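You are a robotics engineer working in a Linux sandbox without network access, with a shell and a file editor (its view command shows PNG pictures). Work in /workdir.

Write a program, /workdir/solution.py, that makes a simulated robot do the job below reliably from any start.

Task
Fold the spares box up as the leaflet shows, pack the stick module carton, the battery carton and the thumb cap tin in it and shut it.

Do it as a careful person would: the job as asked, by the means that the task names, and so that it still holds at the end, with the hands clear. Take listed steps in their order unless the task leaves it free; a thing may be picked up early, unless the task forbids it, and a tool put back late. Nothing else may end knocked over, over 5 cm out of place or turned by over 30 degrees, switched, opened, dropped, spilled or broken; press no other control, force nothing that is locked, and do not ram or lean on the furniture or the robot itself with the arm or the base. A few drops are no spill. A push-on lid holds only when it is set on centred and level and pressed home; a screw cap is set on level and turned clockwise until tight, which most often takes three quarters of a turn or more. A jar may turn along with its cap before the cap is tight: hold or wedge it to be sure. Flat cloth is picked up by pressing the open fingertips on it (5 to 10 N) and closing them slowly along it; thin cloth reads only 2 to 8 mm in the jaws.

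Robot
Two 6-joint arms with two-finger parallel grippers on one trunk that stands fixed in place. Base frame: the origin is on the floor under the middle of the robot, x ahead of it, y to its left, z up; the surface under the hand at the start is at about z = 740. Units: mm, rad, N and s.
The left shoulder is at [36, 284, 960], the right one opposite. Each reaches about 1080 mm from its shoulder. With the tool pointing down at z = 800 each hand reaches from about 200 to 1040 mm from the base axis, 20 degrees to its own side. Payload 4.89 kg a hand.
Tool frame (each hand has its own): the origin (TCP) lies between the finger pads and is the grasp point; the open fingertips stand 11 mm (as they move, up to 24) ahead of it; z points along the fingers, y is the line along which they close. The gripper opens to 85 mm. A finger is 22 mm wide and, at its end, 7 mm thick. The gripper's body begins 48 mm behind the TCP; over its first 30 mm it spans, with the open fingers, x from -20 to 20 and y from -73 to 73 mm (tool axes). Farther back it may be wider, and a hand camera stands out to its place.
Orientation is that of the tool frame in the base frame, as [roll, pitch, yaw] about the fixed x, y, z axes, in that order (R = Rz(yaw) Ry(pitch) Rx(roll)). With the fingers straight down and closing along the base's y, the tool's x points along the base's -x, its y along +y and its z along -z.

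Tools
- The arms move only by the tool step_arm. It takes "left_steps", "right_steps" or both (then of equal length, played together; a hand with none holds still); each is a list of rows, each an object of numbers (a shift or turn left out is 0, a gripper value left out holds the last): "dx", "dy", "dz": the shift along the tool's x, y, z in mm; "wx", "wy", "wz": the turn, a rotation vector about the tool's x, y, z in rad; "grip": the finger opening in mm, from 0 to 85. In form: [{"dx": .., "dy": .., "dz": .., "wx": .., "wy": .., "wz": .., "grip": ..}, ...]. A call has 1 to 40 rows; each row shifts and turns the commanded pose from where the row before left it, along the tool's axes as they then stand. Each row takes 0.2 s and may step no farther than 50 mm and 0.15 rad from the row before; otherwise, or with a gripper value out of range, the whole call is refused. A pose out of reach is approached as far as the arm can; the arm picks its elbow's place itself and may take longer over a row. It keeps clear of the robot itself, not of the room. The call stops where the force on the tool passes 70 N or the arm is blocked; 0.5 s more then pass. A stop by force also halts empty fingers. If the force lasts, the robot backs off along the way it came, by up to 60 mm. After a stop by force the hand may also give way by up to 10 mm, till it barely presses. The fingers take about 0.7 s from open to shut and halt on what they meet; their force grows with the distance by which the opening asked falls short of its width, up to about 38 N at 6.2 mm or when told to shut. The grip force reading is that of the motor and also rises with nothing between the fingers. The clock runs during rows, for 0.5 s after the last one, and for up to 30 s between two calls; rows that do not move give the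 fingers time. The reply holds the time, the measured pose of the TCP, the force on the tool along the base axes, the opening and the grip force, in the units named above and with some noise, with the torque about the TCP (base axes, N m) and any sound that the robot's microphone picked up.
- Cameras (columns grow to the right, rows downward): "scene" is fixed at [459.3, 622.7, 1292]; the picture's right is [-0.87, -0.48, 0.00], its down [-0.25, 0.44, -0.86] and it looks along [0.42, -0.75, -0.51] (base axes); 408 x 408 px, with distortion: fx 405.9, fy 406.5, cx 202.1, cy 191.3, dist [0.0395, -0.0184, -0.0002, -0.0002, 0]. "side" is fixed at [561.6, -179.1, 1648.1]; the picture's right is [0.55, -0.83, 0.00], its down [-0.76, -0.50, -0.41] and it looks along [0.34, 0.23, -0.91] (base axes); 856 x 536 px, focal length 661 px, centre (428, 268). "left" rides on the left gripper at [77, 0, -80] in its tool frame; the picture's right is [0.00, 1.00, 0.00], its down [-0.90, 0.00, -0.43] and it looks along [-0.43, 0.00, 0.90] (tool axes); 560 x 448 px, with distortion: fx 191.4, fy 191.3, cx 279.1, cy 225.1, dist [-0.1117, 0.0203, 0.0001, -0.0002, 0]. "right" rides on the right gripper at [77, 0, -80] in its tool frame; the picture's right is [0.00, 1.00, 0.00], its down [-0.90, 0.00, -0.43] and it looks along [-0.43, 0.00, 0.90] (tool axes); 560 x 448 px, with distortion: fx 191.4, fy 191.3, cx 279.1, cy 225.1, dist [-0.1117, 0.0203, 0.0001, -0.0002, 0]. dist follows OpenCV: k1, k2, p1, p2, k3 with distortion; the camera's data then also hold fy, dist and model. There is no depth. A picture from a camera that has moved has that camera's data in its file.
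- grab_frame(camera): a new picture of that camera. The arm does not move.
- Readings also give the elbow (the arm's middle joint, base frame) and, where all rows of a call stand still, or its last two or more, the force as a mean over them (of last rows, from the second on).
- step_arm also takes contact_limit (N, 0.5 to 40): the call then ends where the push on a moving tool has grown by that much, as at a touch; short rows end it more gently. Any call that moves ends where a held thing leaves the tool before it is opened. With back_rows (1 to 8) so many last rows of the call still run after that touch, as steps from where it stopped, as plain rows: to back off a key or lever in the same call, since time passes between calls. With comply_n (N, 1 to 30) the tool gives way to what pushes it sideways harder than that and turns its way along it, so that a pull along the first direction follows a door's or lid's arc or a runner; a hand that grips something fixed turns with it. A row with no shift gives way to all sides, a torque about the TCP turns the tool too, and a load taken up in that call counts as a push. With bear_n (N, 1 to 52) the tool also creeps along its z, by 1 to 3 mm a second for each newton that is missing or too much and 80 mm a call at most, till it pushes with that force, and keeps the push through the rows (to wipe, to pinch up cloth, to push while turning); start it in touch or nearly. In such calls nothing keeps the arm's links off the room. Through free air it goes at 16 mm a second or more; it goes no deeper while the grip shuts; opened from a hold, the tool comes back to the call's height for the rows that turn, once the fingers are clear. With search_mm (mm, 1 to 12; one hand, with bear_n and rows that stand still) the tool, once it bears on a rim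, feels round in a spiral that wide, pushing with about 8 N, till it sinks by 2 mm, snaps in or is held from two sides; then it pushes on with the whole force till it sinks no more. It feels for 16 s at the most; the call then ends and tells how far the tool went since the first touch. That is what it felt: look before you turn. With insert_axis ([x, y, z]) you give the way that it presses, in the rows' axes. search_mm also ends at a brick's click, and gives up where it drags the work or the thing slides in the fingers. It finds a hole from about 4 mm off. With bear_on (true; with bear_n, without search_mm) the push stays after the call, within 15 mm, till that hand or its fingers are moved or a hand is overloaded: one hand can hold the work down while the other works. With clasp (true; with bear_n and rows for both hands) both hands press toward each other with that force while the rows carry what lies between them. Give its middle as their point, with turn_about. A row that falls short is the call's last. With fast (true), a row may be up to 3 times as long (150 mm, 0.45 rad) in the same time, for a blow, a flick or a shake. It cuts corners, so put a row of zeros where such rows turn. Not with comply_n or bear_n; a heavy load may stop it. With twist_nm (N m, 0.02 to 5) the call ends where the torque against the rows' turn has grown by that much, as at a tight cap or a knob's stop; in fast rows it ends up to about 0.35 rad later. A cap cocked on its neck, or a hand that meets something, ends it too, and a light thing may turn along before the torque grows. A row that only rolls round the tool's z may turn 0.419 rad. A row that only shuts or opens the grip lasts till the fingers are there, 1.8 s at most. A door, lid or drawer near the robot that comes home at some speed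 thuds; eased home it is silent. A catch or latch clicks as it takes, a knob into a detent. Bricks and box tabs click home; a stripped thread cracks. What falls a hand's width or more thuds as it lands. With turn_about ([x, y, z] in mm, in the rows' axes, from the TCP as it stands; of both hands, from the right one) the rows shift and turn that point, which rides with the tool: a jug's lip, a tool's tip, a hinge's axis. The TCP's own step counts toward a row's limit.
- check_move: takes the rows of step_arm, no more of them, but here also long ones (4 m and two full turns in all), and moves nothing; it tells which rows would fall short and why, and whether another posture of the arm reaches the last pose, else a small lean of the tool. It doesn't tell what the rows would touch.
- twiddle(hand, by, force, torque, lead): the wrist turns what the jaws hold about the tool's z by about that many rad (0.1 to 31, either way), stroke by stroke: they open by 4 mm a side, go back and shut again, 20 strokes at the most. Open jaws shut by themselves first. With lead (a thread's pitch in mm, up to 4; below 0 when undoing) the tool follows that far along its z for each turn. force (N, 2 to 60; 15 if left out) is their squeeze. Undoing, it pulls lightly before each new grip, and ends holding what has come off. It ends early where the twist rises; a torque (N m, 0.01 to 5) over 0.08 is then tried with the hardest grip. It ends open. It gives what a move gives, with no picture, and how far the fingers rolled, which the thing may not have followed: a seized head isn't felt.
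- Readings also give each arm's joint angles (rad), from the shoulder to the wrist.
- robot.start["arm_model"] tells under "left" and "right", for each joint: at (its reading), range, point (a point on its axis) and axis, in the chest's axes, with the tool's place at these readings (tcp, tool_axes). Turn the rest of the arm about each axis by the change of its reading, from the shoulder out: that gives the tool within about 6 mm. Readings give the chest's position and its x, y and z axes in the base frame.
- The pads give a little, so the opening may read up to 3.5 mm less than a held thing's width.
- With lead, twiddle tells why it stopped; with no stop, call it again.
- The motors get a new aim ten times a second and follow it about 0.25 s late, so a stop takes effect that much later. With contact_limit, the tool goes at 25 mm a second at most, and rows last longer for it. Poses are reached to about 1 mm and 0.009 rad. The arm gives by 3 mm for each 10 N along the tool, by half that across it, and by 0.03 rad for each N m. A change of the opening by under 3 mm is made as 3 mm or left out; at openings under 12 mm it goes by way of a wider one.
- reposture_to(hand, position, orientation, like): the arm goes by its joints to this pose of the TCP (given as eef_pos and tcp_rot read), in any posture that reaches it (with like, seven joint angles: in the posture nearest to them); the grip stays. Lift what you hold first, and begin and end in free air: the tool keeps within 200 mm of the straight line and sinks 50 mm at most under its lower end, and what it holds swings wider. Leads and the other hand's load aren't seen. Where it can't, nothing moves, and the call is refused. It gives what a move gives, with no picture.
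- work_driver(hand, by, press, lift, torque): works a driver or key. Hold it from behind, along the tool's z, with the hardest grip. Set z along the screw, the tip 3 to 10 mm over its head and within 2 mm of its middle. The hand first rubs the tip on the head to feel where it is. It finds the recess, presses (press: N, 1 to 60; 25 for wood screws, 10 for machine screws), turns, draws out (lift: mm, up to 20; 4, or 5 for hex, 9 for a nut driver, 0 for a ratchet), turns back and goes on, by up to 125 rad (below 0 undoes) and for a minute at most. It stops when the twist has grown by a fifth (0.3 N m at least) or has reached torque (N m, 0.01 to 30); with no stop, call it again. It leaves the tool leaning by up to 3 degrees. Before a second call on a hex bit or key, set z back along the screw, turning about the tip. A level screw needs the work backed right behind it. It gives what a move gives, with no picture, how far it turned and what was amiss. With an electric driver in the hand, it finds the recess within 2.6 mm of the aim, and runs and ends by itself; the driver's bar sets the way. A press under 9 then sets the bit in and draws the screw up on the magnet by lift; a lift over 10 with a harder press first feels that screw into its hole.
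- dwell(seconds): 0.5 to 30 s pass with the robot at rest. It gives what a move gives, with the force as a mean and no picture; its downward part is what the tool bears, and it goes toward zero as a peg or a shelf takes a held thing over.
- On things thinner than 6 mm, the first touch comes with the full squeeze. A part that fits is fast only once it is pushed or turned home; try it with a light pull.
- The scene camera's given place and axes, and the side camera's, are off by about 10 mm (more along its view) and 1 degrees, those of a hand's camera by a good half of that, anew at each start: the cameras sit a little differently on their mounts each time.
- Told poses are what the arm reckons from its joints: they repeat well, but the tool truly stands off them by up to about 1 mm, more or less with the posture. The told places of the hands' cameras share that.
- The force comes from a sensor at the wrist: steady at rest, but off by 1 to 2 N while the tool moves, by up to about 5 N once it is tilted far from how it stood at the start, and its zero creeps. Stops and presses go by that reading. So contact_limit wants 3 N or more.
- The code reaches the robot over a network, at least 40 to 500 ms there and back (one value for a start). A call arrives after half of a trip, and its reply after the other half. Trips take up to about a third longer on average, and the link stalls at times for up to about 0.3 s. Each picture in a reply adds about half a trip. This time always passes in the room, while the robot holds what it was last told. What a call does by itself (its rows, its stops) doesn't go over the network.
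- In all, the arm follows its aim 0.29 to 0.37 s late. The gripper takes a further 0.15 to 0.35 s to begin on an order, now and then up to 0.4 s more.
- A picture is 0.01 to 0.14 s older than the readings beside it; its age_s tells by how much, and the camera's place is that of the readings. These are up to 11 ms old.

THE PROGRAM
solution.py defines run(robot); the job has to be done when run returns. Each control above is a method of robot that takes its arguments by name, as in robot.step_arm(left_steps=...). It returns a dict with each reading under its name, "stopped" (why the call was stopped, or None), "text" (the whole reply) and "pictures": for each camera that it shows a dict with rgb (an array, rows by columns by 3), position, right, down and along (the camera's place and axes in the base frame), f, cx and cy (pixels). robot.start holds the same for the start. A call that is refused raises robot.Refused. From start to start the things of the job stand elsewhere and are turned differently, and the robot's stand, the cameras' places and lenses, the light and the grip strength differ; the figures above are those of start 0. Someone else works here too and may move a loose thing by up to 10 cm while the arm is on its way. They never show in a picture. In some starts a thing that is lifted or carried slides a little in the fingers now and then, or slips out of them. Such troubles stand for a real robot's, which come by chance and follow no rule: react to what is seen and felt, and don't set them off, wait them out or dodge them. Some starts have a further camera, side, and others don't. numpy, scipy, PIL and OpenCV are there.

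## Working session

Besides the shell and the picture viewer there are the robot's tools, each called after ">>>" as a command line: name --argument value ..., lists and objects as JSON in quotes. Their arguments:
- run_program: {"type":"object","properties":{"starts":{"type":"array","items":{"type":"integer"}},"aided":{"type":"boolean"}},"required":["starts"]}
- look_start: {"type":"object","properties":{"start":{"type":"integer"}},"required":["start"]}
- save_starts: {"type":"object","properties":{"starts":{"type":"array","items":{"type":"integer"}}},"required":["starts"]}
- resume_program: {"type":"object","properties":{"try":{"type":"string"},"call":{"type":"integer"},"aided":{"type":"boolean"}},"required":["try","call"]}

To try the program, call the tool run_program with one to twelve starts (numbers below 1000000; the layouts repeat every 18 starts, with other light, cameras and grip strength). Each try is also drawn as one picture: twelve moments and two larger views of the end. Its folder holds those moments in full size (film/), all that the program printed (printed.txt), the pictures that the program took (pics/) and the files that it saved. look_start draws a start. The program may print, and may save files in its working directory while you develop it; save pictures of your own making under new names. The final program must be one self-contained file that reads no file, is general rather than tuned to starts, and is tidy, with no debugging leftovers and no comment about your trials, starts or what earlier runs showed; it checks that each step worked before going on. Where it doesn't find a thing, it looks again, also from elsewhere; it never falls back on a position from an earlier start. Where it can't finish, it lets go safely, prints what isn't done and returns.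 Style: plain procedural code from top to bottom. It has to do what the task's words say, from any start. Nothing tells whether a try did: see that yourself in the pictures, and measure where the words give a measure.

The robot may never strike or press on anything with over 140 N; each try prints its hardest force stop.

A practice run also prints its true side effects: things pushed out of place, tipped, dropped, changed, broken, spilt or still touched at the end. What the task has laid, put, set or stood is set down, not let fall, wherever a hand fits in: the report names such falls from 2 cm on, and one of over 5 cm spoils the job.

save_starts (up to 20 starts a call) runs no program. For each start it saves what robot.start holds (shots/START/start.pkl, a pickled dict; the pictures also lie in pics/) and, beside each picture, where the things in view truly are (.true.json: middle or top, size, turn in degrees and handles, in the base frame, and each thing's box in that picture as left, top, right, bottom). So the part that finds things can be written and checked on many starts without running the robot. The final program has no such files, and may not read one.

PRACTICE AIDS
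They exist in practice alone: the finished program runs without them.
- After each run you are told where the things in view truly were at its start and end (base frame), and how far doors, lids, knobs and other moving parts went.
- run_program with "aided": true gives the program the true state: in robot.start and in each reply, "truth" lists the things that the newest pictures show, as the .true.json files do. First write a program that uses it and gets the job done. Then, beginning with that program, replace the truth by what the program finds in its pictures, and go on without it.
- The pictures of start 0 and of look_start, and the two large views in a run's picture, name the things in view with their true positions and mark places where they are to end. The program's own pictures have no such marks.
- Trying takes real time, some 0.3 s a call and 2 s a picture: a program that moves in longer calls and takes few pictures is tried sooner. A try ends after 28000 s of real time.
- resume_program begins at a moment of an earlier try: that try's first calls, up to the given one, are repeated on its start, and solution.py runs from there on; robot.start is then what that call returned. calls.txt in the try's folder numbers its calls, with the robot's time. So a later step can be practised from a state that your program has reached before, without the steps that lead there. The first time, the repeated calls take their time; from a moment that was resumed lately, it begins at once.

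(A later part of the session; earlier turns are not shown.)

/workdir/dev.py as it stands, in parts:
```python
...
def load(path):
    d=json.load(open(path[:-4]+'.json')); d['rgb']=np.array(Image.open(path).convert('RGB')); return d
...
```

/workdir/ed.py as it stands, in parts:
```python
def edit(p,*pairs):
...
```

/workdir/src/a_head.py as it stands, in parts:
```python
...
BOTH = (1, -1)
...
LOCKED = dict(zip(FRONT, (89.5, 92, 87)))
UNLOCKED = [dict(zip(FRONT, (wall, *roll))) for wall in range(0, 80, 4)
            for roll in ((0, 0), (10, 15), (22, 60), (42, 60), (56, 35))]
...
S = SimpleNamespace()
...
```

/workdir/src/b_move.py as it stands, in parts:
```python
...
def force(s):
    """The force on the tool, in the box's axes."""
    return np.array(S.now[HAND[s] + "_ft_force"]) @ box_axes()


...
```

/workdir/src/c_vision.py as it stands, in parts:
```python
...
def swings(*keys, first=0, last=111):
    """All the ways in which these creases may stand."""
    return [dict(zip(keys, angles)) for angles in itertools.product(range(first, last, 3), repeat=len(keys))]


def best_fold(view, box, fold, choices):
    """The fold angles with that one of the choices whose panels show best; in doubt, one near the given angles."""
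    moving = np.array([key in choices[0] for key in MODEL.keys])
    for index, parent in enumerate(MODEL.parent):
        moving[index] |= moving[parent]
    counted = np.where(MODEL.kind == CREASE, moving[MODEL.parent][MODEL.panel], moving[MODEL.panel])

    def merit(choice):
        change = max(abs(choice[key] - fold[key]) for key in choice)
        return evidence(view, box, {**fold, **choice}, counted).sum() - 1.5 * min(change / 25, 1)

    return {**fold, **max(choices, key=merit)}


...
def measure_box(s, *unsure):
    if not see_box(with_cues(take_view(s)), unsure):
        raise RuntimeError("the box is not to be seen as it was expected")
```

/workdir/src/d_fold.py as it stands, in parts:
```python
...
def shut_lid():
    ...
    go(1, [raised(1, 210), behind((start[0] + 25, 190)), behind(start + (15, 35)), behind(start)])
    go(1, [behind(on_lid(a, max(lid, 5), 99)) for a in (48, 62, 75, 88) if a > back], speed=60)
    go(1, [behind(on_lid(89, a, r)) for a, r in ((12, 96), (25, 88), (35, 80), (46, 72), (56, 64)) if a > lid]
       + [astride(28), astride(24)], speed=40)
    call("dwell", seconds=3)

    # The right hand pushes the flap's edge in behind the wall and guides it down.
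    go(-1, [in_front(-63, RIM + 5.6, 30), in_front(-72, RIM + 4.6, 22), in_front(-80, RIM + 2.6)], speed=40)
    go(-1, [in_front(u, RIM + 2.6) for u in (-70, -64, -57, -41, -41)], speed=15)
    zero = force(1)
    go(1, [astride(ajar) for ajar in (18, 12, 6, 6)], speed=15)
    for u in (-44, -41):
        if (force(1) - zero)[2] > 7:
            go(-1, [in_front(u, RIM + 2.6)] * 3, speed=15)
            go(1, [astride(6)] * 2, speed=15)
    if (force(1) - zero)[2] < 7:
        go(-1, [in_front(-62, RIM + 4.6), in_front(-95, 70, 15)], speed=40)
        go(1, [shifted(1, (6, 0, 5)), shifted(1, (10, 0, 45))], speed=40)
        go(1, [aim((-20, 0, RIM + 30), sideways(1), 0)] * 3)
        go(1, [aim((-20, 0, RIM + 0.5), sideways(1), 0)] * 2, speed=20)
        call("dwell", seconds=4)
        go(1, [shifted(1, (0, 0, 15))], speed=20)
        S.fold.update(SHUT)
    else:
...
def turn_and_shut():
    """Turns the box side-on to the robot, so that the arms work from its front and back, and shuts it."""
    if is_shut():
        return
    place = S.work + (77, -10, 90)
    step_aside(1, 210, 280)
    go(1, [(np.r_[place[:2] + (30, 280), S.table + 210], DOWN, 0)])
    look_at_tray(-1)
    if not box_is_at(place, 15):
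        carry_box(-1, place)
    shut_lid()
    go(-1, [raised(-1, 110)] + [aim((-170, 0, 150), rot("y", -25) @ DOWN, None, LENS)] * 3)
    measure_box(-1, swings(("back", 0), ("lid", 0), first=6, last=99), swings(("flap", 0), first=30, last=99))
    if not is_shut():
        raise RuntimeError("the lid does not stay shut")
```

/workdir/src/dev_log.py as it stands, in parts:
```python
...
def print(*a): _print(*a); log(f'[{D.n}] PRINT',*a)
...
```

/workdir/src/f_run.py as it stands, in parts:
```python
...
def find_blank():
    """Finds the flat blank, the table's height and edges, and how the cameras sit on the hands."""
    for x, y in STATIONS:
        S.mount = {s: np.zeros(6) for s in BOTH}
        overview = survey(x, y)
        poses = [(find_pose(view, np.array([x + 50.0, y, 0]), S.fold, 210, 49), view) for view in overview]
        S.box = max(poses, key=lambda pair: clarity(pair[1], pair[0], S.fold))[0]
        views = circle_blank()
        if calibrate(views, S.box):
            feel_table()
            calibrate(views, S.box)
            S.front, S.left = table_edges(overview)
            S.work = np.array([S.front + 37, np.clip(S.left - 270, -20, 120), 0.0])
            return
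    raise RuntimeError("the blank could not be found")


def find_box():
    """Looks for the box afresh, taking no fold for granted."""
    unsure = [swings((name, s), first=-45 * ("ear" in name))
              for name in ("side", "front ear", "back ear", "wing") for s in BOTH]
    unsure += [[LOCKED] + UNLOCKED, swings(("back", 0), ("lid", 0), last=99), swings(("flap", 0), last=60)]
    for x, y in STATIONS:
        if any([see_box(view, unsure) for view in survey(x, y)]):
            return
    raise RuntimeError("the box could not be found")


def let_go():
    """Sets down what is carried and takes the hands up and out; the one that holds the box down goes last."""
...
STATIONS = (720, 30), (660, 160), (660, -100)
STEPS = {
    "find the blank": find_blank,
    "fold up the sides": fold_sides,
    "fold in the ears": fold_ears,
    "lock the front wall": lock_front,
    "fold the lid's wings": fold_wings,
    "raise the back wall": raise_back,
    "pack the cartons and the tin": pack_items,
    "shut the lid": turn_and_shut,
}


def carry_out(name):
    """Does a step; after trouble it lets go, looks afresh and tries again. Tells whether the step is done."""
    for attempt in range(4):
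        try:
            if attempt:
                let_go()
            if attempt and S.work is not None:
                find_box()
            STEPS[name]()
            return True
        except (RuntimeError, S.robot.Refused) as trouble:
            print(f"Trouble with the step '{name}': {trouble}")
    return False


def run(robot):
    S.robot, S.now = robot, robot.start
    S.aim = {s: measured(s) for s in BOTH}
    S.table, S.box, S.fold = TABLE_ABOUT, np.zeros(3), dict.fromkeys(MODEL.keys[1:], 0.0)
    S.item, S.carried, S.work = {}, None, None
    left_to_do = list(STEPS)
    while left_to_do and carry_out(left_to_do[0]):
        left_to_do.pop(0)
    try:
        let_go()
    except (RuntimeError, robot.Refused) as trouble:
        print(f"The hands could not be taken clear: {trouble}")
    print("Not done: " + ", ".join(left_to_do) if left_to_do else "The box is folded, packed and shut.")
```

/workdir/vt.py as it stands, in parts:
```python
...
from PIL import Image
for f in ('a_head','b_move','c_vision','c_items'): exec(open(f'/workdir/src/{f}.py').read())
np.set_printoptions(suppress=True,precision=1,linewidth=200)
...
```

```bash
cd /workdir; cat > /tmp/e1.py <<'EOF'
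exec(open('/workdir/ed.py').read())
edit('d_fold',
('(-70, -64, -57, -41, -41)','(-70, -64, -57, -46.5, -46.5)'),
('''for u in (-44, -41):
        if (force(1) - zero)[2] > 7:''','''for u in (-43.5, -40.5):
        if (force(1) - zero)[2] > 10:'''),
('    if (force(1) - zero)[2] < 7:','    if (force(1) - zero)[2] <= 10:'),
('''    measure_box(-1, swings(("back", 0), ("lid", 0), first=6, last=99), swings(("flap", 0), first=30, last=99))
''','''    measure_box(-1, *LID_SWINGS)
'''))
edit('c_vision',
('''def best_fold(view''','''def pair_swings(*names):
    return [swings((name, s), first=-45 * ("ear" in name)) for name in names for s in BOTH]


LID_SWINGS = [swings(("back", 0), ("lid", 0), last=99), swings(("flap", 0), last=99)]


def best_fold(view'''))
edit('f_run',
(('def find_box():','    for x, y in STATIONS:\n        if any('),'''def find_box(unsure):
    """Looks for the box afresh, and for how the panels stand that were being folded."""
'''),
(('STEPS = {','def carry_out'),'''STEPS = {
    "find the blank": (find_blank, None),
    "fold up the sides": (fold_sides, pair_swings("side", "front ear", "back ear")),
    "fold in the ears": (fold_ears, pair_swings("side", "front ear", "back ear")),
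    "lock the front wall": (lock_front, pair_swings("side") + [[LOCKED] + UNLOCKED]),
    "fold the lid's wings": (fold_wings, pair_swings("wing")),
    "raise the back wall": (raise_back, LID_SWINGS),
    "pack the cartons and the tin": (pack_items, []),
    "shut the lid": (turn_and_shut, LID_SWINGS),
}


'''),
('''    for attempt in range(4):
        try:
            if attempt:
                let_go()
            if attempt and S.work is not None:
                find_box()
            STEPS[name]()
''','''    step, unsure = STEPS[name]
    for attempt in range(4):
        try:
            if attempt:
                let_go()
            if attempt and unsure is not None:
                find_box(unsure)
            step()
'''),
('S.item, S.carried, S.work = {}, None, None','S.item, S.carried = {}, None'))
EOF
cat ed.py; python3 /tmp/e1.py; sed -n 45,62p src/f_run.py; ./mkd
```

```text
def edit(p,*pairs):
    p='/workdir/src/'+p+'.py'; t=open(p).read()
    for a,b in pairs:
        if isinstance(a,tuple):
            i=t.index(a[0]); j=t.index(a[1],i) if a[1] else len(t); t=t[:i]+b+t[j:]
        else:
            assert a in t,(p,a); t=t.replace(a,b)
    open(p,'w').write(t)
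            feel_table()
            calibrate(views, S.box)
            S.front, S.left = table_edges(overview)
            S.work = np.array([S.front + 37, np.clip(S.left - 270, -20, 120), 0.0])
            return
    raise RuntimeError("the blank could not be found")


def find_box(unsure):
    """Looks for the box afresh, and for how the panels stand that were being folded."""
    for x, y in STATIONS:
        if any([see_box(view, unsure) for view in survey(x, y)]):
            return
    raise RuntimeError("the box could not be found")


def let_go():
    """Sets down what is carried and takes the hands up and out; the one that holds the box down goes last."""
```

```bash
cd /workdir; ./mk a_head b_move c_vision c_items d_fold e_pack f_run; python3 -m pyflakes solution.py 2>&1 | head; wc solution.py
```

```text
python3.13: No module named pyflakes
 1496  8605 63767 solution.py
```

>>> run_program --starts '[108,109,110,111,112,113]'

```text
start 108: the program ran to its end; ended at 960 s after 463 calls; force stops 0; side effects: none; picture: runs/067_start108/film.png
truly, at the start (base frame, mm): spares box middle [751.0, 23.0, 741.0], turned -108.0 degrees; stick module carton middle [963.0, 133.0, 750.0], turned -105.0 degrees; spares box inside top [753.0, 22.0, 743.0], turned -108.0 degrees; battery carton middle [943.0, 207.0, 749.0], turned -95.0 degrees; thumb cap tin middle [1022.0, -175.0, 750.0], turned -63.0 degrees; spares box left front ear middle [702.0, 151.0, 741.0], turned to -0.0 degrees (shut 90.0, open 0.0); spares box left side middle [784.0, 126.0, 741.0], turned to 0.0 degrees (shut 90.0, open 0.0); spares box inner wall middle [624.0, 63.0, 741.0], turned to -0.0 degrees (shut 90.0, open 0.0); spares box wall top middle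 [648.0, 55.0, 741.0], turned to -0.0 degrees (shut 90.0, open 0.0); spares box front wall middle [672.0, 48.0, 741.0], turned to -0.0 degrees (shut 90.0, open 0.0); blue lead middle [808.0, 414.0, 742.0]; spares box right front ear middle [637.0, -55.0, 741.0], turned to -0.0 degrees (shut 90.0, open 0.0); spares box right side middle [718.0, -81.0, 741.0], turned to 0.0 degrees (shut 90.0, open 0.0); spares box left back ear middle [862.0, 101.0, 741.0], turned to 0.0 degrees (shut 90.0, open 0.0); blue video plug middle [917.0, 369.0, 746.0], turned -90.0 degrees; spares box right back ear middle [797.0, -105.0, 741.0], turned to 0.0 degrees (shut 90.0, open 0.0)
truly, at the end (base frame, mm): spares box middle [710.0, 13.0, 741.0], turned 0.0 degrees; stick module carton middle [661.0, 20.0, 753.0], turned -90.0 degrees; spares box inside top [710.0, 14.0, 743.0], turned 0.0 degrees; battery carton middle [710.0, 20.0, 752.0], turned -90.0 degrees; thumb cap tin middle [756.0, 19.0, 753.0], turned 27.0 degrees; spares box wall top middle [711.0, -46.0, 784.0], turned to 92.0 degrees (shut 90.0, open 0.0); spares box front wall middle [711.0, -49.0, 763.0], turned to 89.3 degrees (shut 90.0, open 0.0); spares box lid flap middle [711.0, -38.0, 768.0], turned to 86.6 degrees (shut 90.0, open 0.0); spares box inner wall middle [711.0, -42.0, 763.0], turned to 87.0 degrees (shut 90.0, open 0.0); spares box left front ear middle [651.0, -46.0, 763.0], turned to 89.5 degrees (shut 90.0, open 0.0); spares box right front ear middle [770.0, -46.0, 763.0], turned to 89.5 degrees (shut 90.0, open 0.0); spares box back wall middle [710.0, 75.0, 763.0], turned to 87.0 degrees (shut 90.0, open 0.0); spares box lid middle [710.0, 20.0, 785.0], turned to 92.8 degrees (shut 90.0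, open 0.0); spares box right back ear middle [773.0, 71.0, 763.0], turned to 89.3 degrees (shut 90.0, open 0.0); spares box left back ear middle [648.0, 71.0, 763.0], turned to 89.3 degrees (shut 90.0, open 0.0); spares box left lid wing middle [629.0, 17.0, 769.0], turned to 91.9 degrees (shut 90.0, open 0.0)
truly, parts that move: spares box left front ear turns from 90 (shut) to 0 (open) degrees: -0 at the start, -27.2 to 153.4 on the way, 89.5 at the end; spares box left side turns from 90 (shut) to 0 (open) degrees: 0 at the start, 0 to 145.9 on the way, 89.5 at the end; spares box inner wall turns from 90 (shut) to 0 (open) degrees: -0 at the start, -0 to 114.3 on the way, 87 at the end; spares box wall top turns from 90 (shut) to 0 (open) degrees: -0 at the start, -0 to 94.6 on the way, 92 at the end; spares box front wall turns from 90 (shut) to 0 (open) degrees: -0 at the start, -1.8 to 90.7 on the way, 89.3 at the end; spares box right front ear turns from 90 (shut) to 0 (open) degrees: -0 at the start, -25.8 to 153.6 on the way, 89.5 at the end; spares box right side turns from 90 (shut) to 0 (open) degrees: 0 at the start, -0.1 to 145.4 on the way, 89.5 at the end; spares box left back ear turns from 90 (shut) to 0 (open) degrees: 0 at the start, -27.2 to 153.7 on the way, 89.3 at the end
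The box is folded, packed and shut.

start 109: the program ran to its end; ended at 994 s after 421 calls; force stops 0; side effects: none; picture: runs/067_start109/film.png
truly, at the start (base frame, mm): spares box middle [764.0, -20.0, 741.0], turned -92.0 degrees; stick module carton middle [816.0, 216.0, 750.0], turned -77.0 degrees; spares box inside top [765.0, -20.0, 743.0], turned -92.0 degrees; battery carton middle [999.0, 230.0, 749.0], turned -58.0 degrees; thumb cap tin middle [888.0, -188.0, 750.0], turned -87.0 degrees; spares box left front ear middle [682.0, 91.0, 741.0], turned to -0.0 degrees (shut 90.0, open 0.0); spares box left side middle [767.0, 88.0, 741.0], turned to 0.0 degrees (shut 90.0, open 0.0); spares box right front ear middle [675.0, -125.0, 741.0], turned to -0.0 degrees (shut 90.0, open 0.0); blue lead middle [808.0, 414.0, 742.0]; spares box right side middle [760.0, -128.0, 741.0], turned to 0.0 degrees (shut 90.0, open 0.0); spares box inner wall middle [631.0, -16.0, 741.0], turned to 0.0 degrees (shut 90.0, open 0.0); spares box wall top middle [655.0, -17.0, 741.0], turned to -0.0 degrees (shut 90.0, open 0.0); spares box front wall middle [680.0, -17.0, 741.0], turned to -0.0 degrees (shut 90.0, open 0.0); spares box left back ear middle [849.0, 85.0, 741.0], turned to 0.0 degrees (shut 90.0, open 0.0); blue video plug middle [917.0, 369.0, 746.0], turned -90.0 degrees; spares box right back ear middle [843.0, -130.0, 741.0], turned to 0.0 degrees (shut 90.0, open 0.0)
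truly, at the end (base frame, mm): spares box middle [712.0, 12.0, 741.0], turned 0.0 degrees; stick module carton middle [665.0, 20.0, 753.0], turned -89.0 degrees; spares box inside top [712.0, 13.0, 743.0], turned 0.0 degrees; battery carton middle [709.0, 19.0, 752.0], turned -90.0 degrees; thumb cap tin middle [758.0, 19.0, 753.0], turned 4.0 degrees; spares box wall top middle [712.0, -47.0, 784.0], turned to 91.5 degrees (shut 90.0, open 0.0); spares box front wall middle [712.0, -50.0, 763.0], turned to 89.3 degrees (shut 90.0, open 0.0); spares box inner wall middle [712.0, -43.0, 763.0], turned to 87.5 degrees (shut 90.0, open 0.0); spares box lid flap middle [712.0, -39.0, 767.0], turned to 86.3 degrees (shut 90.0, open 0.0); spares box left front ear middle [653.0, -47.0, 763.0], turned to 89.5 degrees (shut 90.0, open 0.0); spares box right front ear middle [772.0, -46.0, 763.0], turned to 89.5 degrees (shut 90.0, open 0.0); spares box back wall middle [711.0, 74.0, 763.0], turned to 87.0 degrees (shut 90.0, open 0.0); spares box left back ear middle [649.0, 70.0, 763.0], turned to 89.3 degrees (shut 90.0, open 0.0); spares box right back ear middle [774.0, 71.0, 763.0], turned to 89.3 degrees (shut 90.0, open 0.0); spares box lid middle [712.0, 19.0, 784.0], turned to 93.1 degrees (shut 90.0, open 0.0); spares box left lid wing middle [630.0, 15.0, 769.0], turned to 90.5 degrees (shut 90.0, open 0.0)
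truly, parts that move: spares box left front ear turns from 90 (shut) to 0 (open) degrees: -0 at the start, -27.9 to 153.9 on the way, 89.5 at the end; spares box left side turns from 90 (shut) to 0 (open) degrees: 0 at the start, -0.1 to 146.4 on the way, 89.3 at the end; spares box right front ear turns from 90 (shut) to 0 (open) degrees: -0 at the start, -25.5 to 154.5 on the way, 89.5 at the end; spares box right side turns from 90 (shut) to 0 (open) degrees: 0 at the start, 0 to 145.2 on the way, 89.6 at the end; spares box inner wall turns from 90 (shut) to 0 (open) degrees: 0 at the start, 0 to 111.1 on the way, 87.5 at the end; spares box wall top turns from 90 (shut) to 0 (open) degrees: -0 at the start, -0 to 92 on the way, 91.5 at the end; spares box front wall turns from 90 (shut) to 0 (open) degrees: -0 at the start, -1.8 to 90.8 on the way, 89.3 at the end; spares box left back ear turns from 90 (shut) to 0 (open) degrees: 0 at the start, -27.9 to 150.8 on the way, 89.3 at the end
The box is folded, packed and shut.

start 110: the program ran to its end; ended at 997 s after 462 calls; force stops 0; side effects: none; picture: runs/067_start110/film.png
truly, at the start (base frame, mm): spares box middle [746.0, 30.0, 741.0], turned -118.0 degrees; stick module carton middle [922.0, 202.0, 750.0], turned -79.0 degrees; spares box inside top [748.0, 29.0, 743.0], turned -118.0 degrees; battery carton middle [1002.0, 161.0, 749.0], turned -62.0 degrees; thumb cap tin middle [1005.0, -153.0, 750.0], turned -72.0 degrees; spares box right side middle [696.0, -66.0, 741.0], turned to 0.0 degrees (shut 90.0, open 0.0); spares box right front ear middle [620.0, -26.0, 741.0], turned to -0.0 degrees (shut 90.0, open 0.0); spares box left front ear middle [721.0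, 165.0, 741.0], turned to -0.0 degrees (shut 90.0, open 0.0); spares box right back ear middle [769.0, -104.0, 741.0], turned to 0.0 degrees (shut 90.0, open 0.0); blue lead middle [808.0, 414.0, 742.0]; spares box inner wall middle [629.0, 91.0, 741.0], turned to -0.0 degrees (shut 90.0, open 0.0); spares box wall top middle [650.0, 80.0, 741.0], turned to -0.0 degrees (shut 90.0, open 0.0); spares box right lid wing middle [846.0, -133.0, 741.0], turned to 0.0 degrees (shut 90.0, open 0.0); spares box front wall middle [672.0, 68.0, 741.0], turned to -0.0 degrees (shut 90.0, open 0.0); spares box left side middle [796.0, 125.0, 741.0], turned to 0.0 degrees (shut 90.0, open 0.0); spares box back wall middle [820.0, -9.0, 741.0], turned to -0.0 degrees (shut 90.0, open 0.0)
truly, at the end (base frame, mm): spares box middle [712.0, 14.0, 741.0], turned 0.0 degrees; stick module carton middle [661.0, 20.0, 753.0], turned -91.0 degrees; spares box inside top [712.0, 16.0, 743.0], turned 0.0 degrees; battery carton middle [709.0, 20.0, 752.0], turned -90.0 degrees; thumb cap tin middle [759.0, 21.0, 753.0], turned 13.0 degrees; spares box wall top middle [712.0, -45.0, 784.0], turned to 93.4 degrees (shut 90.0, open 0.0); spares box front wall middle [712.0, -48.0, 763.0], turned to 89.3 degrees (shut 90.0, open 0.0); spares box lid flap middle [712.0, -36.0, 767.0], turned to 86.4 degrees (shut 90.0, open 0.0); spares box inner wall middle [712.0, -41.0, 763.0], turned to 85.6 degrees (shut 90.0, open 0.0); spares box left front ear middle [652.0, -45.0, 763.0], turned to 89.5 degrees (shut 90.0, open 0.0); spares box right front ear middle [771.0, -44.0, 763.0], turned to 89.5 degrees (shut 90.0, open 0.0); spares box back wall middle [711.0, 77.0, 763.0], turned to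 87.0 degrees (shut 90.0, open 0.0); spares box right back ear middle [773.0, 73.0, 763.0], turned to 89.3 degrees (shut 90.0, open 0.0); spares box left back ear middle [649.0, 72.0, 763.0], turned to 89.3 degrees (shut 90.0, open 0.0); spares box lid middle [711.0, 21.0, 784.0], turned to 92.9 degrees (shut 90.0, open 0.0); spares box left lid wing middle [630.0, 18.0, 769.0], turned to 91.8 degrees (shut 90.0, open 0.0)
truly, parts that move: spares box right side turns from 90 (shut) to 0 (open) degrees: 0 at the start, -0.1 to 145.7 on the way, 89.9 at the end; spares box right front ear turns from 90 (shut) to 0 (open) degrees: -0 at the start, -26.9 to 153.8 on the way, 89.5 at the end; spares box left front ear turns from 90 (shut) to 0 (open) degrees: -0 at the start, -27.9 to 154.4 on the way, 89.5 at the end; spares box right back ear turns from 90 (shut) to 0 (open) degrees: 0 at the start, -26.9 to 150.5 on the way, 89.3 at the end; spares box inner wall turns from 90 (shut) to 0 (open) degrees: -0 at the start, -0 to 110.5 on the way, 85.6 at the end; spares box wall top turns from 90 (shut) to 0 (open) degrees: -0 at the start, -0 to 95 on the way, 93.4 at the end; spares box right lid wing turns from 90 (shut) to 0 (open) degrees: 0 at the start, 0 to 162.5 on the way, 92.8 at the end; spares box front wall turns from 90 (shut) to 0 (open) degrees: -0 at the start, -1.8 to 91.3 on the way, 89.3 at the end
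The box is folded, packed and shut.

start 111: the program ran to its end; ended at 1062 s after 451 calls; force stops 0; side effects: none; picture: runs/067_start111/film.png
truly, at the start (base frame, mm): spares box middle [789.0, 7.0, 741.0], turned -98.0 degrees; stick module carton middle [833.0, 188.0, 750.0], turned -65.0 degrees; spares box inside top [791.0, 7.0, 743.0], turned -98.0 degrees; battery carton middle [960.0, 176.0, 749.0], turned -92.0 degrees; thumb cap tin middle [866.0, -169.0, 750.0], turned -83.0 degrees; spares box right front ear middle [691.0, -89.0, 741.0], turned to -0.0 degrees (shut 90.0, open 0.0); spares box right side middle [775.0, -100.0, 741.0], turned to 0.0 degrees (shut 90.0, open 0.0); spares box inner wall middle [658.0, 25.0, 741.0], turned to 0.0 degrees (shut 90.0, open 0.0); spares box left front ear middle [719.0, 125.0, 741.0], turned to -0.0 degrees (shut 90.0, open 0.0); spares box wall top middle [682.0, 21.0, 741.0], turned to -0.0 degrees (shut 90.0, open 0.0); spares box front wall middle [707.0, 18.0, 741.0], turned to -0.0 degrees (shut 90.0, open 0.0); blue lead middle [808.0, 414.0, 742.0]; spares box left side middle [804.0, 114.0, 741.0], turned to 0.0 degrees (shut 90.0, open 0.0); spares box right back ear middle [857.0, -111.0, 741.0], turned to 0.0 degrees (shut 90.0, open 0.0)
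truly, at the end (base frame, mm): spares box middle [712.0, 11.0, 741.0], turned -1.0 degrees; stick module carton middle [662.0, 20.0, 753.0], turned -92.0 degrees; spares box inside top [712.0, 12.0, 743.0], turned -1.0 degrees; battery carton middle [709.0, 17.0, 752.0], turned -91.0 degrees; thumb cap tin middle [758.0, 17.0, 753.0], turned 4.0 degrees; spares box wall top middle [711.0, -48.0, 784.0], turned to 92.0 degrees (shut 90.0, open 0.0); spares box front wall middle [711.0, -51.0, 763.0], turned to 89.3 degrees (shut 90.0, open 0.0); spares box inner wall middle [711.0, -44.0, 763.0], turned to 87.1 degrees (shut 90.0, open 0.0); spares box lid flap middle [711.0, -39.0, 766.0], turned to 86.0 degrees (shut 90.0, open 0.0); spares box left front ear middle [651.0, -47.0, 763.0], turned to 89.5 degrees (shut 90.0, open 0.0); spares box right front ear middle [771.0, -48.0, 763.0], turned to 89.5 degrees (shut 90.0, open 0.0); spares box back wall middle [712.0, 73.0, 763.0], turned to 87.1 degrees (shut 90.0, open 0.0); spares box left back ear middle [650.0, 70.0, 763.0], turned to 89.3 degrees (shut 90.0, open 0.0); spares box right back ear middle [775.0, 69.0, 763.0], turned to 89.3 degrees (shut 90.0, open 0.0); spares box lid middle [712.0, 18.0, 784.0], turned to 93.4 degrees (shut 90.0, open 0.0); spares box left lid wing middle [630.0, 16.0, 768.0], turned to 92.3 degrees (shut 90.0, open 0.0)
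truly, parts that move: spares box right front ear turns from 90 (shut) to 0 (open) degrees: -0 at the start, -27.1 to 152.7 on the way, 89.5 at the end; spares box right side turns from 90 (shut) to 0 (open) degrees: 0 at the start, 0 to 145.8 on the way, 89.6 at the end; spares box inner wall turns from 90 (shut) to 0 (open) degrees: 0 at the start, 0 to 114.2 on the way, 87.1 at the end; spares box left front ear turns from 90 (shut) to 0 (open) degrees: -0 at the start, -27.9 to 156.1 on the way, 89.5 at the end; spares box wall top turns from 90 (shut) to 0 (open) degrees: -0 at the start, -0 to 94.3 on the way, 92 at the end; spares box front wall turns from 90 (shut) to 0 (open) degrees: -0 at the start, -1.8 to 90.7 on the way, 89.3 at the end; spares box left side turns from 90 (shut) to 0 (open) degrees: 0 at the start, 0 to 146.1 on the way, 89.4 at the end; spares box right back ear turns from 90 (shut) to 0 (open) degrees: 0 at the start, -27 to 150.7 on the way, 89.3 at the end
The box is folded, packed and shut.

start 112: the program ran to its end; ended at 1126 s after 439 calls; force stops 0; side effects: none; picture: runs/067_start112/film.png
truly, at the start (base frame, mm): spares box middle [757.0, 9.0, 741.0], turned -80.0 degrees; stick module carton middle [860.0, 244.0, 750.0], turned -80.0 degrees; spares box inside top [759.0, 10.0, 743.0], turned -80.0 degrees; battery carton middle [962.0, 196.0, 749.0], turned -101.0 degrees; thumb cap tin middle [841.0, -174.0, 750.0], turned -78.0 degrees; spares box right front ear middle [692.0, -112.0, 741.0], turned to -0.0 degrees (shut 90.0, open 0.0); spares box inner wall middle [627.0, -14.0, 741.0], turned to -0.0 degrees (shut 90.0, open 0.0); spares box wall top middle [651.0, -10.0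, 741.0], turned to -0.0 degrees (shut 90.0, open 0.0); blue lead middle [808.0, 414.0, 742.0]; spares box front wall middle [675.0, -5.0, 741.0], turned to -0.0 degrees (shut 90.0, open 0.0); spares box left front ear middle [654.0, 100.0, 741.0], turned to -0.0 degrees (shut 90.0, open 0.0); spares box left side middle [738.0, 116.0, 741.0], turned to 0.0 degrees (shut 90.0, open 0.0); spares box right side middle [776.0, -97.0, 741.0], turned to 0.0 degrees (shut 90.0, open 0.0); spares box left back ear middle [819.0, 130.0, 741.0], turned to 0.0 degrees (shut 90.0, open 0.0); blue video plug middle [917.0, 369.0, 746.0], turned -90.0 degrees; blue video plug middle [917.0, 461.0, 746.0], turned -90.0 degrees
truly, at the end (base frame, mm): spares box middle [712.0, 14.0, 741.0], turned 0.0 degrees; stick module carton middle [660.0, 22.0, 753.0], turned -91.0 degrees; spares box inside top [712.0, 16.0, 743.0], turned 0.0 degrees; battery carton middle [710.0, 23.0, 752.0], turned -90.0 degrees; thumb cap tin middle [759.0, 22.0, 753.0], turned 12.0 degrees; spares box wall top middle [712.0, -44.0, 784.0], turned to 93.1 degrees (shut 90.0, open 0.0); spares box front wall middle [712.0, -47.0, 763.0], turned to 89.3 degrees (shut 90.0, open 0.0); spares box inner wall middle [712.0, -40.0, 763.0], turned to 86.0 degrees (shut 90.0, open 0.0); spares box lid flap middle [712.0, -36.0, 766.0], turned to 86.0 degrees (shut 90.0, open 0.0); spares box right front ear middle [772.0, -44.0, 763.0], turned to 89.5 degrees (shut 90.0, open 0.0); spares box left front ear middle [653.0, -44.0, 763.0], turned to 89.5 degrees (shut 90.0, open 0.0); spares box back wall middle [712.0, 77.0, 763.0], turned to 87.1 degrees (shut 90.0, open 0.0); spares box left back ear middle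 [650.0, 73.0, 763.0], turned to 89.3 degrees (shut 90.0, open 0.0); spares box right back ear middle [775.0, 73.0, 763.0], turned to 89.3 degrees (shut 90.0, open 0.0); spares box lid middle [712.0, 21.0, 784.0], turned to 93.4 degrees (shut 90.0, open 0.0); spares box right lid wing middle [794.0, 19.0, 768.0], turned to 93.1 degrees (shut 90.0, open 0.0)
truly, parts that move: spares box right front ear turns from 90 (shut) to 0 (open) degrees: -0 at the start, -27.5 to 153.3 on the way, 89.5 at the end; spares box inner wall turns from 90 (shut) to 0 (open) degrees: -0 at the start, -0 to 110.4 on the way, 86 at the end; spares box wall top turns from 90 (shut) to 0 (open) degrees: -0 at the start, -0 to 98 on the way, 93.1 at the end; spares box front wall turns from 90 (shut) to 0 (open) degrees: -0 at the start, -3.7 to 91.4 on the way, 89.3 at the end; spares box left front ear turns from 90 (shut) to 0 (open) degrees: -0 at the start, -27.9 to 153.4 on the way, 89.5 at the end; spares box left side turns from 90 (shut) to 0 (open) degrees: 0 at the start, -0.1 to 146.6 on the way, 89.5 at the end; spares box right side turns from 90 (shut) to 0 (open) degrees: 0 at the start, 0 to 146 on the way, 89.5 at the end; spares box left back ear turns from 90 (shut) to 0 (open) degrees: 0 at the start, -27.9 to 153.3 on the way, 89.3 at the end
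The box is folded, packed and shut.

start 113: the program ran to its end; ended at 956 s after 447 calls; force stops 0; side effects: none; picture: runs/067_start113/film.png
truly, at the start (base frame, mm): spares box middle [783.0, 36.0, 741.0], turned -120.0 degrees; stick module carton middle [868.0, 209.0, 750.0], turned -69.0 degrees; spares box inside top [785.0, 35.0, 743.0], turned -120.0 degrees; battery carton middle [941.0, 177.0, 749.0], turned -69.0 degrees; thumb cap tin middle [930.0, -170.0, 750.0], turned -90.0 degrees; spares box inner wall middle [668.0, 102.0, 741.0], turned to 0.0 degrees (shut 90.0, open 0.0); spares box wall top middle [689.0, 90.0, 741.0], turned to -0.0 degrees (shut 90.0, open 0.0); spares box right front ear middle [656.0, -16.0, 741.0], turned to -0.0 degrees (shut 90.0, open 0.0); spares box front wall middle [711.0, 77.0, 741.0], turned to -0.0 degrees (shut 90.0, open 0.0); spares box left front ear middle [763.0, 172.0, 741.0], turned to -0.0 degrees (shut 90.0, open 0.0); spares box right side middle [730.0, -58.0, 741.0], turned to 0.0 degrees (shut 90.0, open 0.0); spares box right back ear middle [802.0, -99.0, 741.0], turned to 0.0 degrees (shut 90.0, open 0.0); spares box left side middle [837.0, 130.0, 741.0], turned to 0.0 degrees (shut 90.0, open 0.0)
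truly, at the end (base frame, mm): spares box middle [713.0, 14.0, 741.0], turned 0.0 degrees; stick module carton middle [665.0, 20.0, 753.0], turned -90.0 degrees; spares box inside top [713.0, 16.0, 743.0], turned 0.0 degrees; battery carton middle [709.0, 22.0, 752.0], turned -90.0 degrees; thumb cap tin middle [759.0, 22.0, 753.0], turned -7.0 degrees; spares box wall top middle [713.0, -44.0, 784.0], turned to 92.8 degrees (shut 90.0, open 0.0); spares box front wall middle [713.0, -48.0, 763.0], turned to 89.3 degrees (shut 90.0, open 0.0); spares box lid flap middle [713.0, -36.0, 767.0], turned to 86.5 degrees (shut 90.0, open 0.0); spares box inner wall middle [713.0, -41.0, 763.0], turned to 86.3 degrees (shut 90.0, open 0.0); spares box left front ear middle [653.0, -44.0, 763.0], turned to 89.5 degrees (shut 90.0, open 0.0); spares box right front ear middle [772.0, -44.0, 763.0], turned to 89.5 degrees (shut 90.0, open 0.0); spares box back wall middle [712.0, 77.0, 763.0], turned to 87.0 degrees (shut 90.0, open 0.0); spares box left back ear middle [650.0, 72.0, 763.0], turned to 89.3 degrees (shut 90.0, open 0.0); spares box right back ear middle [774.0, 73.0, 763.0], turned to 89.3 degrees (shut 90.0, open 0.0); spares box lid middle [712.0, 21.0, 785.0], turned to 92.9 degrees (shut 90.0, open 0.0); spares box left lid wing middle [631.0, 18.0, 769.0], turned to 92.2 degrees (shut 90.0, open 0.0)
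truly, parts that move: spares box inner wall turns from 90 (shut) to 0 (open) degrees: 0 at the start, 0 to 112.1 on the way, 86.3 at the end; spares box wall top turns from 90 (shut) to 0 (open) degrees: -0 at the start, -0 to 95.1 on the way, 92.8 at the end; spares box right front ear turns from 90 (shut) to 0 (open) degrees: -0 at the start, -27.9 to 153.5 on the way, 89.5 at the end; spares box front wall turns from 90 (shut) to 0 (open) degrees: -0 at the start, -1.8 to 90.7 on the way, 89.3 at the end; spares box left front ear turns from 90 (shut) to 0 (open) degrees: -0 at the start, -27.9 to 154.7 on the way, 89.5 at the end; spares box right side turns from 90 (shut) to 0 (open) degrees: 0 at the start, -0.1 to 146.1 on the way, 89.9 at the end; spares box right back ear turns from 90 (shut) to 0 (open) degrees: 0 at the start, -27.8 to 151.3 on the way, 89.3 at the end; spares box left side turns from 90 (shut) to 0 (open) degrees: 0 at the start, 0 to 146.1 on the way, 89.5 at the end
The box is folded, packed and shut.
```

```bash
cd /workdir; cp solution.py sol_v1.py; ls runs/067_start108 runs/067_start108/film; ls *.png | head -40
```

```text
runs/067_start108:
calls.txt
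film
film.png
pics
printed.txt
solution.py

runs/067_start108/film:
00_0s.png
01_68s.png
02_96s.png
03_138s.png
04_174s.png
05_246s.png
06_304s.png
07_426s.png
08_528s.png
09_725s.png
10_848s.png
11_960s.pngls: cannot access '*.png': No such file or directory
```

View /workdir/runs/067_start108/film.png

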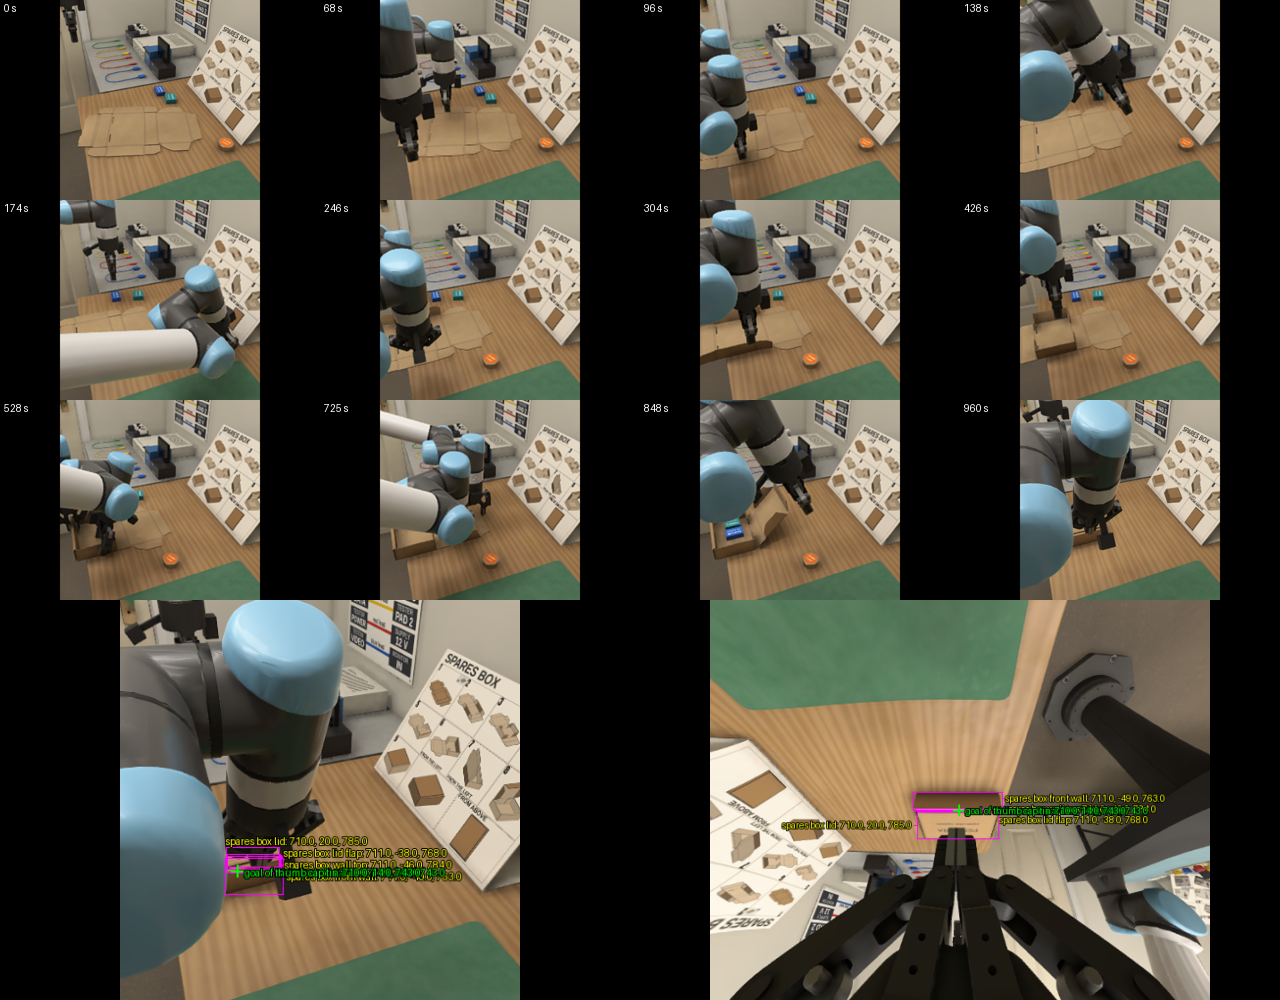

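```bash
cd /workdir; cat > /tmp/mv.py <<'EOF'
import pickle,glob,numpy as np,sys,re
for d in sorted(sum([glob.glob(f'runs/{p}_*') for p in sys.argv[1:]],[])):
    last={}; out=[]
    log=open(d+'/log.txt').read()
    sets=[int(m) for m in re.findall(r'\[(\d+)\] set_down',log)]
    ln=0
    for f in sorted(glob.glob(d+'/look_*.pkl')):
        r=pickle.load(open(f,'rb'))
        for k,t in r.get('T',{}).items():
            c=np.array(t['centre'])
            if k in last and np.linalg.norm(c-last[k][0])>6 and c[2]<756 and last[k][0][2]<756 and not any(last[k][1]-3<=s<=r['n'] for s in sets) and r['n']<395:
                out.append(f"{k[:4]}@{r['n']}:{(c-last[k][0]).round().astype(int).tolist()}")
            if k not in last or np.linalg.norm(c-last[k][0])>0.5: last[k]=(c,r['n'])
            else: last[k]=(c,r['n'])
    print(d[5:],len(sets),' '.join(out).replace(', ',','))
EOF
python3 /tmp/mv.py 053 059 060 063; grep -l "left the tool" runs/0{59,60,63}_*/log.txt | wc -l; grep -h "left the tool" runs/0{59,60,63}_*/log.txt | sed 's/row [0-9]*//' | awk '{print $1,$5,$6}' | tr '\n' ' '
```

```text
053_start0 6 batt@77:[8,-99,0]
053_start16 5 
053_start7 2 
059_start1 4 
059_start4 4 
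059_start5 5 
059_start6 5 
059_start7 5 
059_start8 5 
060_start10 5 batt@50:[-12,-80,0]
060_start11 6 batt@67:[-32,-69,0]
060_start12 4 
060_start13 4 batt@52:[-31,-47,0]
060_start5 5 
060_start9 5 
063_start20 6 
063_start21 4 thum@371:[-37,70,0]
063_start32 5 
063_start33 5 
063_start34 5 thum@392:[-71,-2,0]
063_start35 6 
18
[205] (right hand): [405] (left hand): [201] (left hand): [207] (right hand): [413] (left hand): [277] (left hand): [281] (right hand): [228] (left hand): [232] (right hand): [221] (left hand): [224] (right hand): [220] (left hand): [223] (right hand): [426] (left hand): [224] (left hand): [226] (left hand): [231] (right hand): [403] (right hand): [443] (left hand): [240] (left hand): [244] (left hand): [247] (right hand): [451] (left hand): [205] (right hand): [405] (left hand): [212] (left hand): [216] (right hand): [418] (left hand): [213] (left hand): [216] (left hand): [220] (right hand): [423] (left hand): [215] (left hand): [220] (right hand): [419] (left hand): [246] (left hand): [251] (right hand): [407] (left hand): [473] (left hand): [519] (left hand): [526] (left hand): [202] (right hand): [409] (left hand): [239] (right hand): [441] (left hand): [217] (right hand): [417] (left hand): [218] (right hand): [390] (right hand): [430] (left hand): [229] (left hand): [234] (right hand): [433] (left hand): 
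```

```bash
cd /workdir; ./mkd; nproc
```

```text
2
```

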